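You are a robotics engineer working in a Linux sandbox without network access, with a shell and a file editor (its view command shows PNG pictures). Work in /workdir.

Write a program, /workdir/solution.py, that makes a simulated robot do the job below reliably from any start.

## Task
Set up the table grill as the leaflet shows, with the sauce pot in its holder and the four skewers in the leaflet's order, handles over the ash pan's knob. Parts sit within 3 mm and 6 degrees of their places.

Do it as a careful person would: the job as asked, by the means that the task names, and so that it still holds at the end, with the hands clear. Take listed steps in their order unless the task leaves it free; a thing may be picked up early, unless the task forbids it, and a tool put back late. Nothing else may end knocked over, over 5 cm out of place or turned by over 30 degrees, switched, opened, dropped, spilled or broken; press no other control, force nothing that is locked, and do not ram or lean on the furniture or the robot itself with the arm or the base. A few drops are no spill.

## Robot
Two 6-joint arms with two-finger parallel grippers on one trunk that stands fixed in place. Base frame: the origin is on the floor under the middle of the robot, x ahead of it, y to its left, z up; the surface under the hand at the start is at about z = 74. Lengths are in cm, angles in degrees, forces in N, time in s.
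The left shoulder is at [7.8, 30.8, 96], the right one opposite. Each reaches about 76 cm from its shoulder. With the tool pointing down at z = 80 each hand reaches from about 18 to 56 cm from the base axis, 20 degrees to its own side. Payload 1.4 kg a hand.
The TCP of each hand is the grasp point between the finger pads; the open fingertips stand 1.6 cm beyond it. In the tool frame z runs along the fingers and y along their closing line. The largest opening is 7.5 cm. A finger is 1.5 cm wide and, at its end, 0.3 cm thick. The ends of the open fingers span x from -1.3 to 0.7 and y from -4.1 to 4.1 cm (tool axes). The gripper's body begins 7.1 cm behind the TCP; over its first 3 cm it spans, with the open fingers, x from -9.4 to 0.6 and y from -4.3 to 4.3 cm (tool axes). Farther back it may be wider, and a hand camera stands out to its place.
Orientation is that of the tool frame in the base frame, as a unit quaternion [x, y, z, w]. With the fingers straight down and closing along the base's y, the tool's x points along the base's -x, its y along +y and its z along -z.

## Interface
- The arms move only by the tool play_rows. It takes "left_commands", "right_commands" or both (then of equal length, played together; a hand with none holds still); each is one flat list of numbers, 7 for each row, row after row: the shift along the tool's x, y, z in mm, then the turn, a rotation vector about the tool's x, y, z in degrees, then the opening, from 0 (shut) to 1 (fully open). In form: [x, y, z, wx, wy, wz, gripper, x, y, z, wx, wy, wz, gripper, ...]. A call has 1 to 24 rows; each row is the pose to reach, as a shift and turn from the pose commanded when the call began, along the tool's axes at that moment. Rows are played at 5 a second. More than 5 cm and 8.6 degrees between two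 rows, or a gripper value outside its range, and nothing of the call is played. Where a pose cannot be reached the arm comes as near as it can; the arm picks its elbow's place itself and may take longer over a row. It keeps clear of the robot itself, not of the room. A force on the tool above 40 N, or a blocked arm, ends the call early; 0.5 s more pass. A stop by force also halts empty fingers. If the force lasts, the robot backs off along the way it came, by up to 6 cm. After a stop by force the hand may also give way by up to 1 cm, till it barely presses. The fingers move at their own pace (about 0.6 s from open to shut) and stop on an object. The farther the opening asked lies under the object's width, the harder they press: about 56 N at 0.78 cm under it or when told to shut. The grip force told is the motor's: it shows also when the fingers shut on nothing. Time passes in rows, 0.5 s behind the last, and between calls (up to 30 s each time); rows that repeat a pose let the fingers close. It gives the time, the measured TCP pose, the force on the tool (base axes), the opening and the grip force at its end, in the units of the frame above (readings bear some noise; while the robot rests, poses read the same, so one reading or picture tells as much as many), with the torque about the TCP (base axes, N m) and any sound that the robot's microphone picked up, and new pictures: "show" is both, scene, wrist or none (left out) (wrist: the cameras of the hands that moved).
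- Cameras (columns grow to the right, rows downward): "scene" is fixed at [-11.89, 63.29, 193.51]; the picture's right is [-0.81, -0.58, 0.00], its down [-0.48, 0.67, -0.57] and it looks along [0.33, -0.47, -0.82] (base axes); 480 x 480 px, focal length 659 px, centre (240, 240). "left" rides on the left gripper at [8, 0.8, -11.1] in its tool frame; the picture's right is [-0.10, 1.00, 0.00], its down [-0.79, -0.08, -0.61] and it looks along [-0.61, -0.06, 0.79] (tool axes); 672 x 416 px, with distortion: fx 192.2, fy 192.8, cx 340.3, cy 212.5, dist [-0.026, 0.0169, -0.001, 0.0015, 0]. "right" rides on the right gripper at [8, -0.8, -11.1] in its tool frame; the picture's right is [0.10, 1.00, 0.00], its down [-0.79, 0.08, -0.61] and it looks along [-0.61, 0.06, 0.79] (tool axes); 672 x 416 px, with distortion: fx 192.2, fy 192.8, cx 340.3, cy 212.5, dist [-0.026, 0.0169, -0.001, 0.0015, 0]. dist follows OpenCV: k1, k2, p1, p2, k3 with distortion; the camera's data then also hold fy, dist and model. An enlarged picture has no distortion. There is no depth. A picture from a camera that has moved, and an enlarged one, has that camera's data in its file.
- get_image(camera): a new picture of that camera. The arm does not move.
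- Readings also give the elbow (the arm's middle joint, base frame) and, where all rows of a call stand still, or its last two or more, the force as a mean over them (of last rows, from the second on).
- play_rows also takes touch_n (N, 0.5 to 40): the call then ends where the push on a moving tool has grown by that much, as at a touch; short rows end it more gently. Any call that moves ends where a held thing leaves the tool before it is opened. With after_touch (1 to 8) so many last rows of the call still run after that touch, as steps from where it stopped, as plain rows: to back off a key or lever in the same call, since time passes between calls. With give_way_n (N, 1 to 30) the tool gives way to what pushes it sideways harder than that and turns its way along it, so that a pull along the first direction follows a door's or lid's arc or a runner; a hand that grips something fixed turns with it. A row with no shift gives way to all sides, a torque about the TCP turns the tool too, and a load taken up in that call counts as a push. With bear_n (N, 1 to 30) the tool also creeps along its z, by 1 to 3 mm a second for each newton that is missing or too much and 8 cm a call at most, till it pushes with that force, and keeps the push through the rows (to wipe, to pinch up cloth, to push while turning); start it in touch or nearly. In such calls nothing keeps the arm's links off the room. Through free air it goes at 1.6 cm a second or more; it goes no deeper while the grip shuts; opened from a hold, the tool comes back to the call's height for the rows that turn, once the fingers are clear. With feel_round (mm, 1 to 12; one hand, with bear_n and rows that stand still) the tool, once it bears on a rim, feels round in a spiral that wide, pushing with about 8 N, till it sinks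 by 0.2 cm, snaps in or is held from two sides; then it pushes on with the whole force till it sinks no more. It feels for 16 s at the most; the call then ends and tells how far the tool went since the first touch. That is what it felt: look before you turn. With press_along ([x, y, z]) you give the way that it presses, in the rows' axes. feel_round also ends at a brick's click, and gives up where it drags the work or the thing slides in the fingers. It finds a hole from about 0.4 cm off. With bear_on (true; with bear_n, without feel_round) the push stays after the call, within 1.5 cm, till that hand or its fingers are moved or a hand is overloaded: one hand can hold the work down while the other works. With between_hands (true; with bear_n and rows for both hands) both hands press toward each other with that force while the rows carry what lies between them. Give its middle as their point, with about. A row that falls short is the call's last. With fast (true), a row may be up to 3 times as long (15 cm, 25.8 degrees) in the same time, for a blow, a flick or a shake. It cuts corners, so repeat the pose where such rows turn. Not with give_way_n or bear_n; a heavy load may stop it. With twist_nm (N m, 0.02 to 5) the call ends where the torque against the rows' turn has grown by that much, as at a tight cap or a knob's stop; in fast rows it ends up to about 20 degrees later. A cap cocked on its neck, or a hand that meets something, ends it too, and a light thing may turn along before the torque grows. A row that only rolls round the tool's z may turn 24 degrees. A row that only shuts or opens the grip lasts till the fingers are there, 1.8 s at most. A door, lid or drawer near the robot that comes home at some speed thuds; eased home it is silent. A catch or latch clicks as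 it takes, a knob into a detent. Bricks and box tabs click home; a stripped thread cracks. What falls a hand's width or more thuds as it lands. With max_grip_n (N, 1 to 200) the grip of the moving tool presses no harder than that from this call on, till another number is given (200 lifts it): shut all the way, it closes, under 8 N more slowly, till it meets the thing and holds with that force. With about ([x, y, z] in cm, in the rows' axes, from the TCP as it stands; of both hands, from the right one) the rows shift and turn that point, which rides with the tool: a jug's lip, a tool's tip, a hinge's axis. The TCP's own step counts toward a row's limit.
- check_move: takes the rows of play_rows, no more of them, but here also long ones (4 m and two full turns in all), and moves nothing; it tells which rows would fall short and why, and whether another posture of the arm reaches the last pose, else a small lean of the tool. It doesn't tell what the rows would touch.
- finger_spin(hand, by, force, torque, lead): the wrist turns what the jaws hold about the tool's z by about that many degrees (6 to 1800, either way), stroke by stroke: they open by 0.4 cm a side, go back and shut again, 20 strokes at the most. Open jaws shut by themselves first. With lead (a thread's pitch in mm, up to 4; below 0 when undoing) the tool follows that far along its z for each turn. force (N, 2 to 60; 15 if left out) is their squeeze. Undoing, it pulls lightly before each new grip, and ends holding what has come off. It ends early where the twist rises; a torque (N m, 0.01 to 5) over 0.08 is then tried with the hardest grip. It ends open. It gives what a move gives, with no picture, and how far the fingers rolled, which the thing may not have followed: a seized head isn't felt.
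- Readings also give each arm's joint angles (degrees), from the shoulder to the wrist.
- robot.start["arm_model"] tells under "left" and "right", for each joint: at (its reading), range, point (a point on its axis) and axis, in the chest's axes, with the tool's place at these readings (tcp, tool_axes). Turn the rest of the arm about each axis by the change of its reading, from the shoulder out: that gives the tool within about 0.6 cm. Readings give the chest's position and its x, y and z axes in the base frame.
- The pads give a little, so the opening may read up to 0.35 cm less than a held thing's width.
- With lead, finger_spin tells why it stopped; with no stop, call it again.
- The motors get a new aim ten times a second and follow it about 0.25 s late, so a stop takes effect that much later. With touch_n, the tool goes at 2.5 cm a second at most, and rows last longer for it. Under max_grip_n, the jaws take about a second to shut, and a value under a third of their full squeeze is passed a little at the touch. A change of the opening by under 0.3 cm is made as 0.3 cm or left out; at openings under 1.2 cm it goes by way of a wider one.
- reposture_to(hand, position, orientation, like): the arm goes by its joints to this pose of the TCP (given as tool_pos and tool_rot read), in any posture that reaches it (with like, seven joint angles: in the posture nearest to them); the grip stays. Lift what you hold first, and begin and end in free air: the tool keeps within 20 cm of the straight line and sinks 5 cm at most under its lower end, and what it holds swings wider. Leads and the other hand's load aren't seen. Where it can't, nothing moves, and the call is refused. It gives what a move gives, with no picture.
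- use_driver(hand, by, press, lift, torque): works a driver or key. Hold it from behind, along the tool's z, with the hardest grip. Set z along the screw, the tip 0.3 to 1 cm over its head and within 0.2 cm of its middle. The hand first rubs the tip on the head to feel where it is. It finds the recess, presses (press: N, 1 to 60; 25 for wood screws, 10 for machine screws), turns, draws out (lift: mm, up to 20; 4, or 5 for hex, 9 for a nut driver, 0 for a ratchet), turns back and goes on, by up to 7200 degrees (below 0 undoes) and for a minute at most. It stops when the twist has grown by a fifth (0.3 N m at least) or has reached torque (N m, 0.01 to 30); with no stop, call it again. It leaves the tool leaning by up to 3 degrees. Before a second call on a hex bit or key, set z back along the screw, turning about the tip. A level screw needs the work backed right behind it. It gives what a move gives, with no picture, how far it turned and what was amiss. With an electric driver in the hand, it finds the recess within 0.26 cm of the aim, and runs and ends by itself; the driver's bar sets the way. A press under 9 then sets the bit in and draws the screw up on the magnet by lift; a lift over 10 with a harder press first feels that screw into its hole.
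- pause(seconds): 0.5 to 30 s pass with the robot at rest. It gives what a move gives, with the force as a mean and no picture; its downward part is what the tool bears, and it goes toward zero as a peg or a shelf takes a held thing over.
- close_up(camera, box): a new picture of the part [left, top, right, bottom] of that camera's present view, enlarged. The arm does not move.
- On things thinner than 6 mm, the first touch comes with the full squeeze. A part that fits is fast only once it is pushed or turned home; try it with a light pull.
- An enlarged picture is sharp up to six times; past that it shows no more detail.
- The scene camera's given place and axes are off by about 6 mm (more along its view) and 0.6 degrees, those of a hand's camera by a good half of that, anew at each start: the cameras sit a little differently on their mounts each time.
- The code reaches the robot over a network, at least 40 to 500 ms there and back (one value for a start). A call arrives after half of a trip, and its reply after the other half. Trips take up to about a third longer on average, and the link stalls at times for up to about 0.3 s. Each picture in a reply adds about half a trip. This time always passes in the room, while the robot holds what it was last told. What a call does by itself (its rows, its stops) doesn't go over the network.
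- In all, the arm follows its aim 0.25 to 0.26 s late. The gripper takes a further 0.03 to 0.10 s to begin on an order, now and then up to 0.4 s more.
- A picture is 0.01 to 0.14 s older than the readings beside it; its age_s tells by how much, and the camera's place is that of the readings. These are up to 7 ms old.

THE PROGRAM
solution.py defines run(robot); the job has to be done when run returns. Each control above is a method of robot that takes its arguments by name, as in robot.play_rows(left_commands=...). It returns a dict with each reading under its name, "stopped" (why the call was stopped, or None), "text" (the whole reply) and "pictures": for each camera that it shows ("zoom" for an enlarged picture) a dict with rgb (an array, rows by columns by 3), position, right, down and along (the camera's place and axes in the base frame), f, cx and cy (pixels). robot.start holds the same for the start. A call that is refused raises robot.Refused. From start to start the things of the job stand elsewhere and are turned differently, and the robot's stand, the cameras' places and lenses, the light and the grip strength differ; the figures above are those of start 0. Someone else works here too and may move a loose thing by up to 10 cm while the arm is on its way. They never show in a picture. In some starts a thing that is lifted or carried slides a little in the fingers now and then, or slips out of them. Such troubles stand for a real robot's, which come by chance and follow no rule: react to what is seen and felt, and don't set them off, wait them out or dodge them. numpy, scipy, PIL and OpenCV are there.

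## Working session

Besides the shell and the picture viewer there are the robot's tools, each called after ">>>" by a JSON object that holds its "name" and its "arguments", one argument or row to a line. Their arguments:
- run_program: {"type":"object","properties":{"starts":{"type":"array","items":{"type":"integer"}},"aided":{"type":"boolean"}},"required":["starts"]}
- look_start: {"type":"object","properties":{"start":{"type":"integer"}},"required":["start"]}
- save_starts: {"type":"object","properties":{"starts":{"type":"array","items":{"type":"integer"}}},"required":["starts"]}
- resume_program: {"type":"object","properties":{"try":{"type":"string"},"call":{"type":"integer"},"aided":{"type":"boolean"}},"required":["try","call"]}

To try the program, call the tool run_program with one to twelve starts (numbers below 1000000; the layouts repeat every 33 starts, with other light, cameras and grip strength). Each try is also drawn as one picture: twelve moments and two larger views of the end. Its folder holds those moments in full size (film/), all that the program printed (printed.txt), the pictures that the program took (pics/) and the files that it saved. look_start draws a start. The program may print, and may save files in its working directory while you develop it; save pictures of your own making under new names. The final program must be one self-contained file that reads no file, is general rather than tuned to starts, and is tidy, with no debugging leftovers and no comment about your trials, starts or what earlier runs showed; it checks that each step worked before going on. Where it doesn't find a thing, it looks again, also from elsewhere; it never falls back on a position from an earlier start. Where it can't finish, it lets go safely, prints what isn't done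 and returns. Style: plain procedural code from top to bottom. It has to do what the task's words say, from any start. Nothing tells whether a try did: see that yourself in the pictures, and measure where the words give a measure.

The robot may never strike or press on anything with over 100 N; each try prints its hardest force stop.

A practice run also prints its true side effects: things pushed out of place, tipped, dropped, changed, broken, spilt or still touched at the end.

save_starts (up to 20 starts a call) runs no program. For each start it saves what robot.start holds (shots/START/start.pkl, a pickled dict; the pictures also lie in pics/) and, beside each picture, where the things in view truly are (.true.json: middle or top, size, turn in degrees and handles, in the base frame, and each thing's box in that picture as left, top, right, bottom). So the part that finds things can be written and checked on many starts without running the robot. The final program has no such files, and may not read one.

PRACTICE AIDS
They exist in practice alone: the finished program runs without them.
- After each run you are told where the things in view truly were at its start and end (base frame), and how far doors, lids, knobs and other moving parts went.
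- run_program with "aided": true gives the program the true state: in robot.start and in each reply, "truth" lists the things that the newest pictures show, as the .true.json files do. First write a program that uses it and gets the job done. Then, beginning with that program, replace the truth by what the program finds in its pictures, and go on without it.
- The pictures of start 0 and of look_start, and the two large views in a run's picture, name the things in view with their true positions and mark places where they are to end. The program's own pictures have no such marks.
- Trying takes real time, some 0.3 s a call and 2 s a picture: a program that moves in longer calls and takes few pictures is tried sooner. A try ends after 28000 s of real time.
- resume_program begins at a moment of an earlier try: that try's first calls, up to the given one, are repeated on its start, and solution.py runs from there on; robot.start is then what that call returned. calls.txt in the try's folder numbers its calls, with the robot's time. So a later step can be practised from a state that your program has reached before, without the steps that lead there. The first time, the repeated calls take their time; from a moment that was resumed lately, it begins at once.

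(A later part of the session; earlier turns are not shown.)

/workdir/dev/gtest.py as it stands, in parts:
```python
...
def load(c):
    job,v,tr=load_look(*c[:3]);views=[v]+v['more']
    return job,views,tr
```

View /tmp/ends51.png

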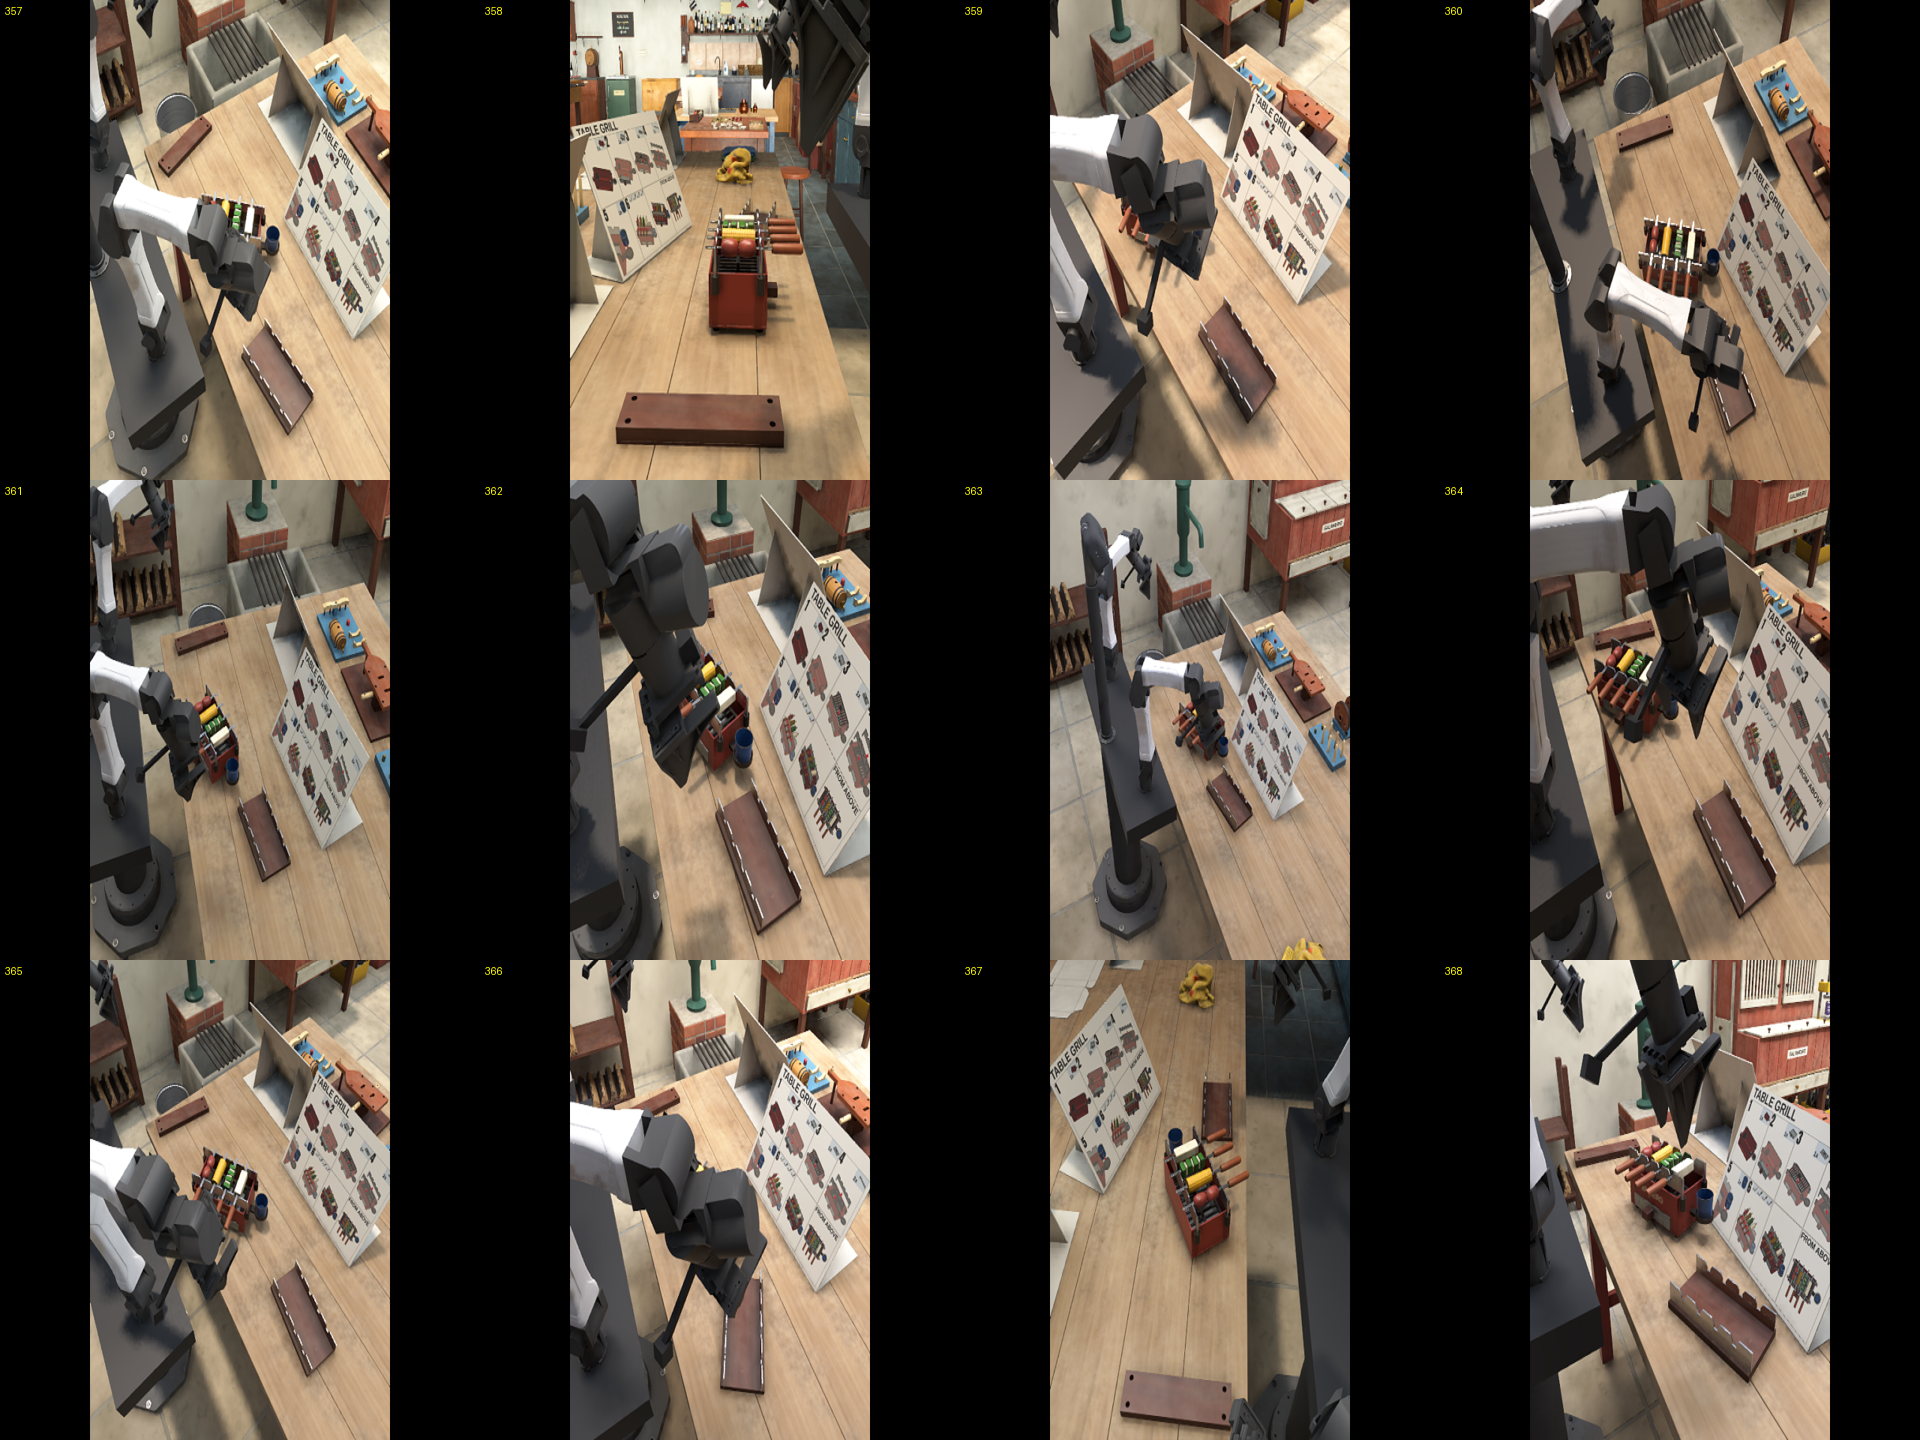

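View /workdir/runs/051_start360/film.png

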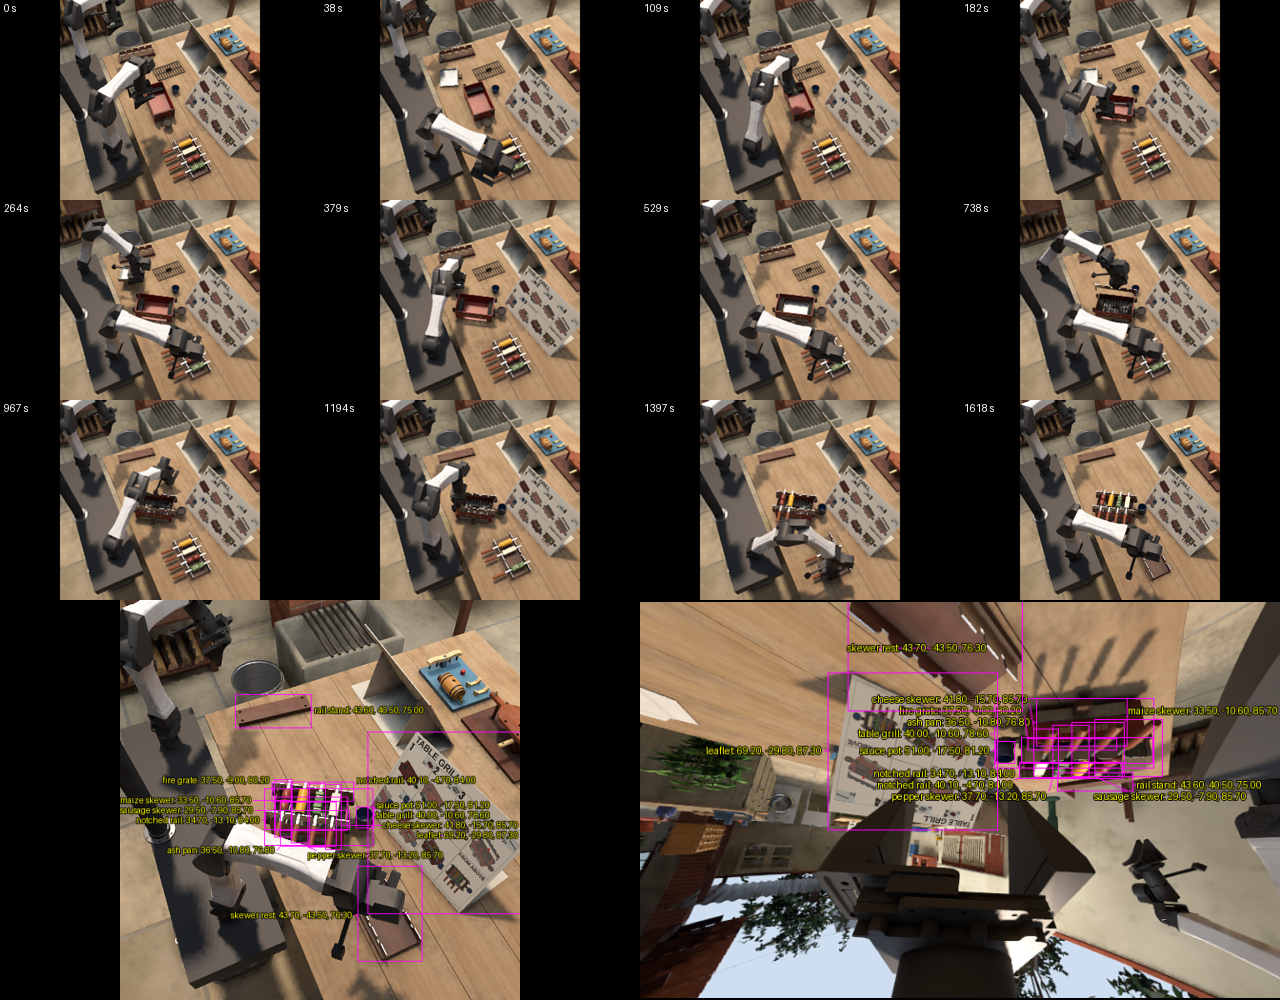

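```bash
cd /workdir && grep -n -i "stop" runs/051_start360/calls.txt | head; python3 - <<'E'
from PIL import Image, ImageDraw
import glob,json,numpy as np
# the leaflet as the right hand's camera saw it in the survey, turned upright
W=Image.new('RGB',(480*4,300*3))
for i,s in enumerate(range(357,369)):
    fs=sorted(glob.glob(f'/workdir/runs/051_start{s}/pics/*_zoom.png'))[:14]
    best=None
    for f in fs:
        j=json.load(open(f[:-3]+'json'))
        a=np.asarray(Image.open(f).convert('RGB')).astype(float)
        paper=((a.max(2)-a.min(2))<28)&(a.mean(2)>130)
        sc=paper.mean()*(j['position'][1]<0)*(j['f']>800)
        if best is None or sc>best[0]: best=(sc,f,j['f'])
    print(s,best)
E
```

```text
357 (np.float64(0.0), '/workdir/runs/051_start357/pics/007_zoom.png', 383.0)
358 (np.float64(0.0), '/workdir/runs/051_start358/pics/007_zoom.png', 383.0)
359 (np.float64(0.0), '/workdir/runs/051_start359/pics/007_zoom.png', 383.0)
360 (np.float64(0.0), '/workdir/runs/051_start360/pics/007_zoom.png', 383.0)
361 (np.float64(0.0), '/workdir/runs/051_start361/pics/007_zoom.png', 383.0)
362 (np.float64(0.0), '/workdir/runs/051_start362/pics/007_zoom.png', 383.0)
363 (np.float64(0.0), '/workdir/runs/051_start363/pics/007_zoom.png', 383.0)
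364 (np.float64(0.0), '/workdir/runs/051_start364/pics/007_zoom.png', 383.0)
365 (np.float64(0.0), '/workdir/runs/051_start365/pics/007_zoom.png', 383.0)
366 (np.float64(0.0), '/workdir/runs/051_start366/pics/007_zoom.png', 383.0)
367 (np.float64(0.0), '/workdir/runs/051_start367/pics/007_zoom.png', 383.0)
368 (np.float64(0.0), '/workdir/runs/051_start368/pics/007_zoom.png', 383.0)
```

```bash
cd /workdir && sed -n '/^def printed_order/,/^def goal/p' solution.py; python3 - <<'E'
import glob,json
for f in sorted(glob.glob('/workdir/runs/051_start360/pics/*.json'))[:26]:
    j=json.load(open(f));print(f.split('/')[-1],j['position'],j['f'])
E
```

```text
def printed_order(view, picture, leaflet):
    """How badly the colours fit in the last panel of a leaflet in this pose, and its four foods from left to right."""
    u, w = np.meshgrid(np.arange(7, 26, 0.1), np.arange(15, -1, -0.1))
    seen = carry(inv(view["tool"] @ picture["mount"]) @ leaflet @ BOARD, np.stack([u, 0 * u, w], -1))
    shown = in_frame(picture, seen)
    if shown.mean() < 0.4:
        return np.inf, None
    tint = tints(sample(picture["tones"][0], project(picture, seen)))
    paper = shown & (tint[..., 0] > np.percentile(tint[shown][:, 0], 50))
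    patches = cv2.blur(tint - np.median(tint[paper], 0), (5, 13)) + 9 * ~shown[..., None]
    misfit = {food: np.sum(((patches - colour) / [0.3, 0.1, 0.1]) ** 2, -1) for food, colour in PRINTED.items()}
    return min((sum(misfit[food][:, k * step:k * step + 130] for k, food in enumerate(order)).min(), order)
               for order in itertools.permutations(FOODS) for step in range(12, 18))


def best_reading(views, leaflet):
    return min((printed_order(view, picture, leaflet) for view in views for picture in view["pictures"]), key=lambda reading: reading[0])


def read_order(job, views):
    """Read the skewers' order in these views; where they don't show it clearly, look at the leaflet from other places."""
    for turn in range(7):
        misfit, order = best_reading(views, where(job, "leaflet"))
        if misfit < 3 + 0.7 * turn:
            return order
        panel = carry(where(job, "leaflet") @ BOARD, [(u, 0, w) for u in (7, 24) for w in (0, 15)])
        hand, T = viewpoint(job, panel.mean(0), turn)
        go(job, hand, T)
        views = [take_view(job, hand, [window_on(job, hand, panel)])]
        register(job, views[0], views[0]["pictures"][:1])
        if turn == 0 or not enter(job, views, "leaflet"):
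            improve(job, views)
    raise RuntimeError("the leaflet cannot be read")


# ---------------------------------------------------------------- taking things and letting them go

def goal(job, hand, base, T, rise=0.0):
000_left.json [20.04, 44.16, 112.99] 192.2
000_right.json [15.35, -15.03, 114.29] 192.2
000_scene.json [11.89, -79.01, 199.08] 558.9
007_zoom.json [16.9, 26.67, 114.19] 383.0
008_zoom.json [16.9, 26.67, 114.19] 383.0
010_zoom.json [16.9, 26.67, 114.19] 581.4
014_zoom.json [30.17, 26.85, 115.12] 383.0
015_zoom.json [30.17, 26.85, 115.12] 383.0
017_zoom.json [30.17, 26.85, 115.12] 581.4
026_zoom.json [16.73, -26.76, 114.03] 383.0
027_zoom.json [16.73, -26.76, 114.03] 383.0
028_zoom.json [16.73, -26.76, 114.03] 581.4
032_zoom.json [30.3, -26.82, 115.02] 383.0
033_zoom.json [30.3, -26.82, 115.01] 383.0
035_zoom.json [30.29, -26.82, 115.01] 581.4
043_right.json [35.34, -13.46, 99.57] 192.2
045_zoom.json [35.34, -13.46, 99.57] 322.3
046_left.json [17.18, 50.54, 110.05] 192.2
047_zoom.json [17.18, 50.54, 110.05] 781.9
050_right.json [34.27, -12.4, 96.18] 192.2
051_zoom.json [34.27, -12.4, 96.18] 323.6
052_zoom.json [17.19, 50.51, 110.01] 773.9
056_right.json [34.32, -12.15, 92.33] 192.2
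057_zoom.json [34.33, -12.17, 92.31] 323.1
058_zoom.json [17.18, 50.47, 110.02] 773.9
065_right.json [37.95, -15.64, 92.2] 192.2
```

```bash
cd /workdir && python3 - <<'E'
from PIL import Image, ImageDraw
import glob,json
W=Image.new('RGB',(672*3,208*8))
for i,s in enumerate(range(357,369)):
    fs=[f for f in sorted(glob.glob(f'/workdir/runs/051_start{s}/pics/*_zoom.png'))[:12] if json.load(open(f[:-3]+'json'))['f']<450]
    ims=[Image.open(f).convert('RGB') for f in fs[-2:]]
    j=[json.load(open(f[:-3]+'json')) for f in fs[-2:]]
    off=int(round(j[0]['cx']-j[1]['cx']))
    P=Image.new('RGB',(abs(off)+ims[0].width,ims[0].height));P.paste(ims[0],(max(-off,0),0));P.paste(ims[1],(max(off,0),0))
    P=P.rotate(180)
    c=P.crop((P.width//2-336,0,P.width//2+336,416))
    ImageDraw.Draw(c).text((5,5),str(s),fill=(255,255,0))
    W.paste(c,(i%3*672,i//3*416))
W.save('/tmp/leaf51.png')
E
```

```text
(no output)
```

View /tmp/leaf51.png

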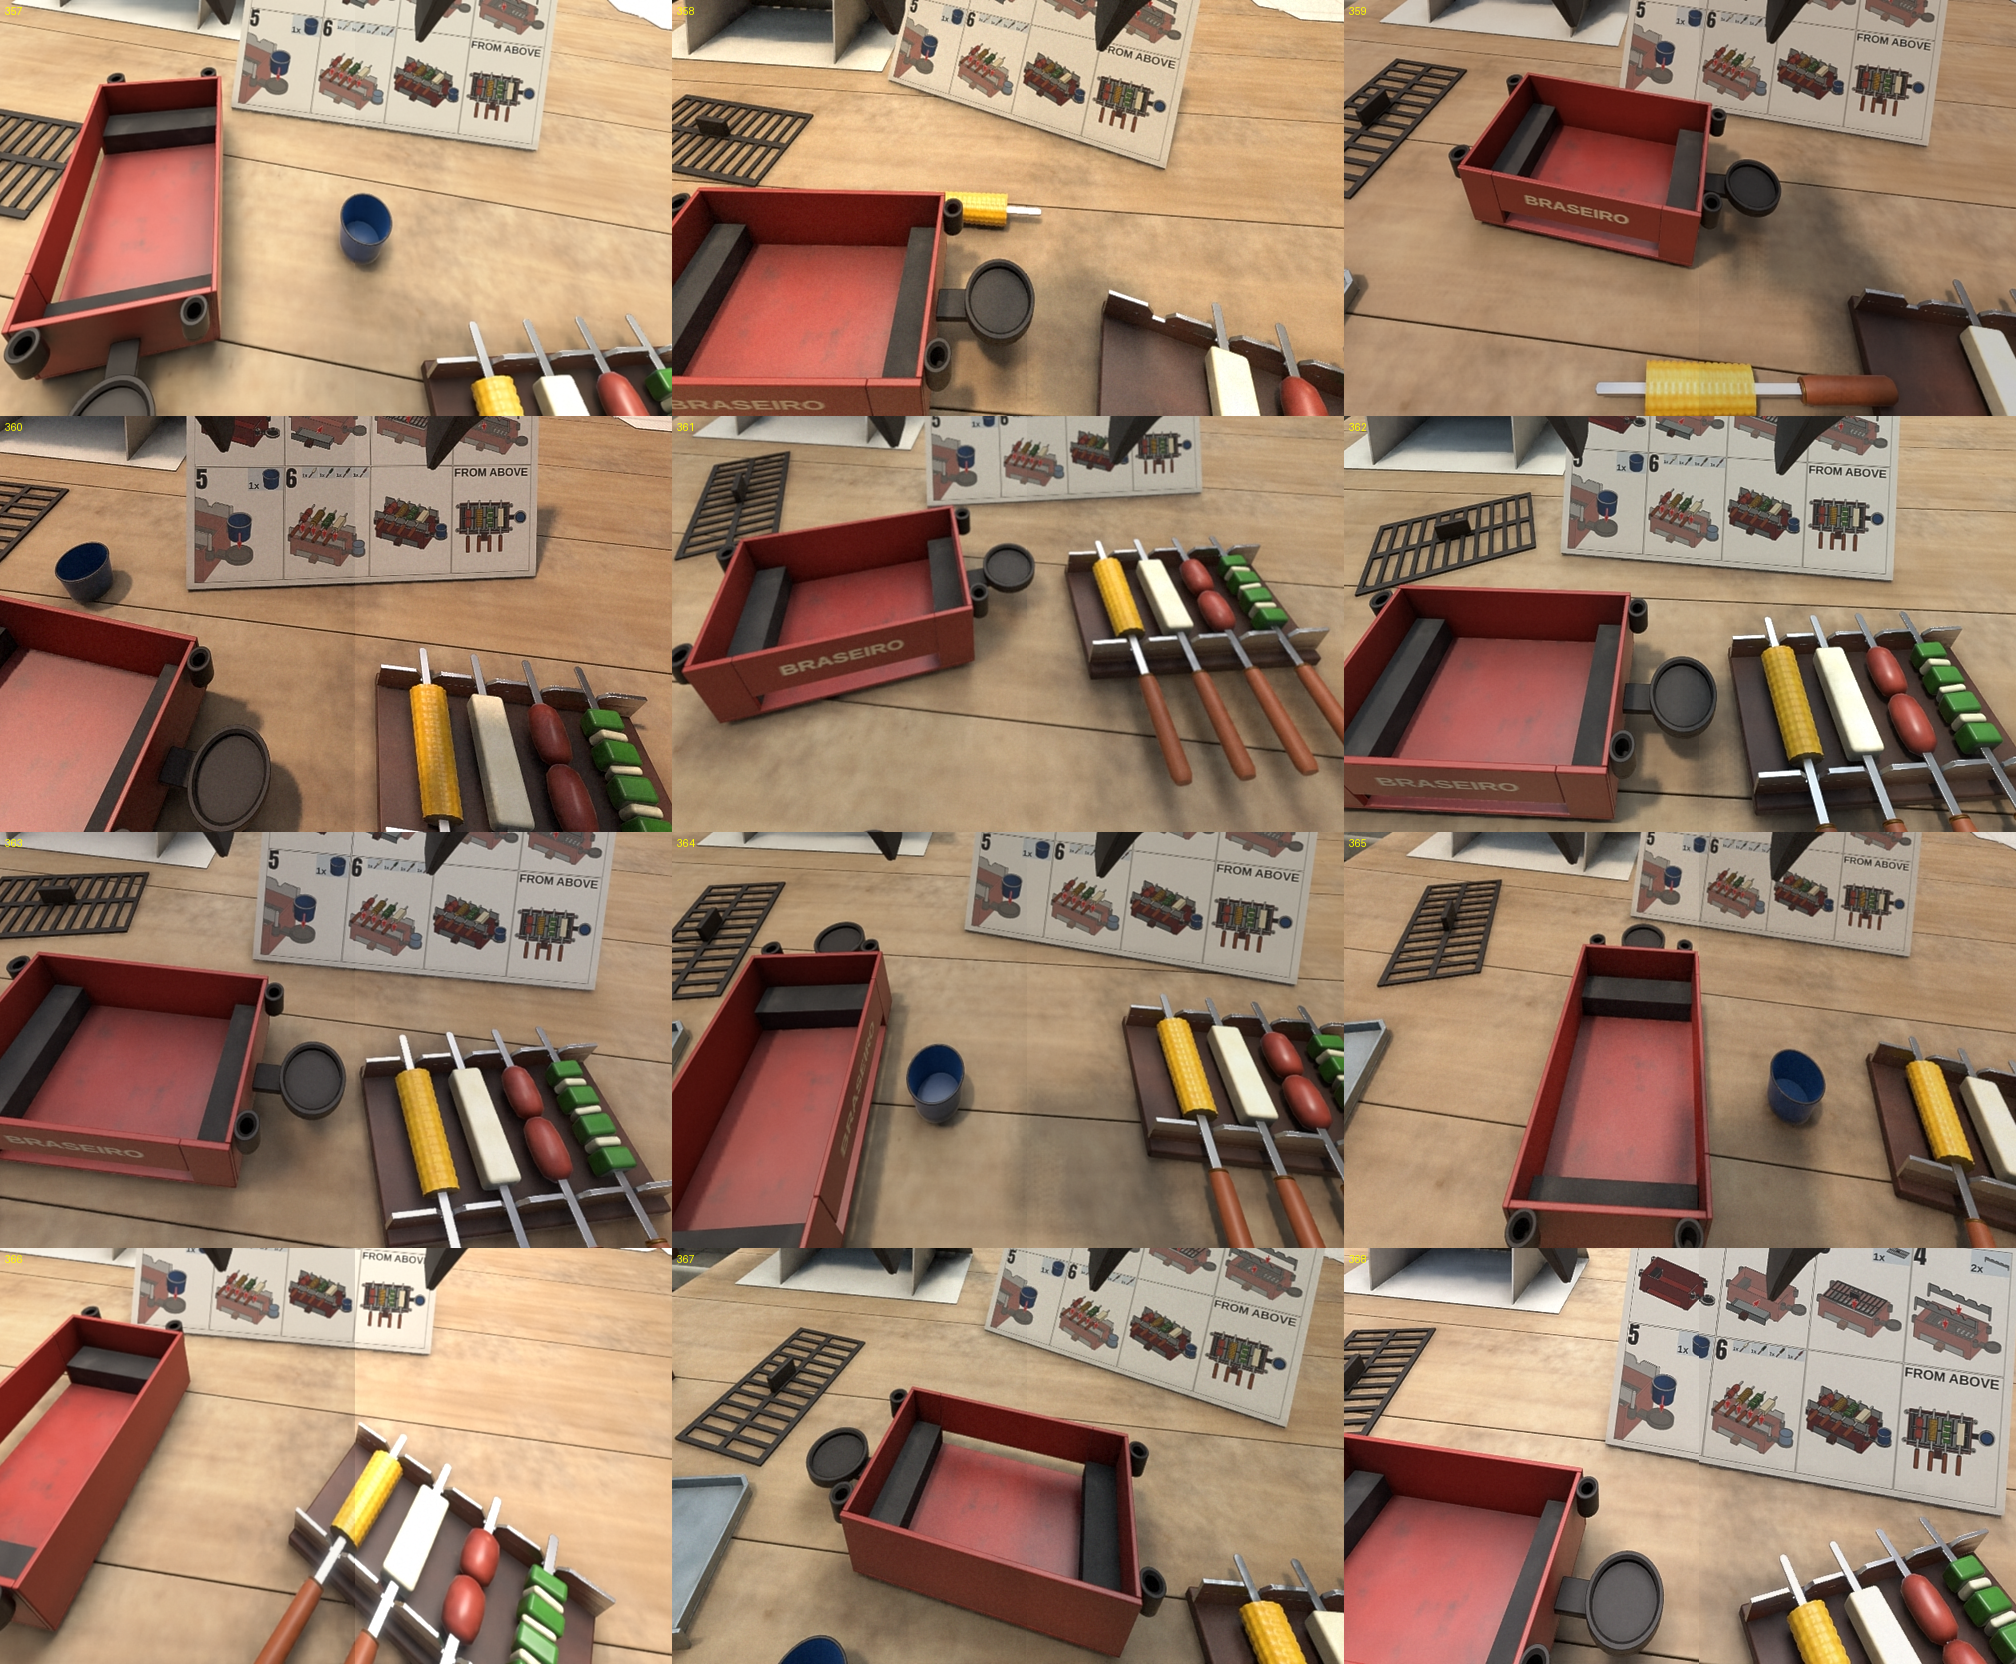

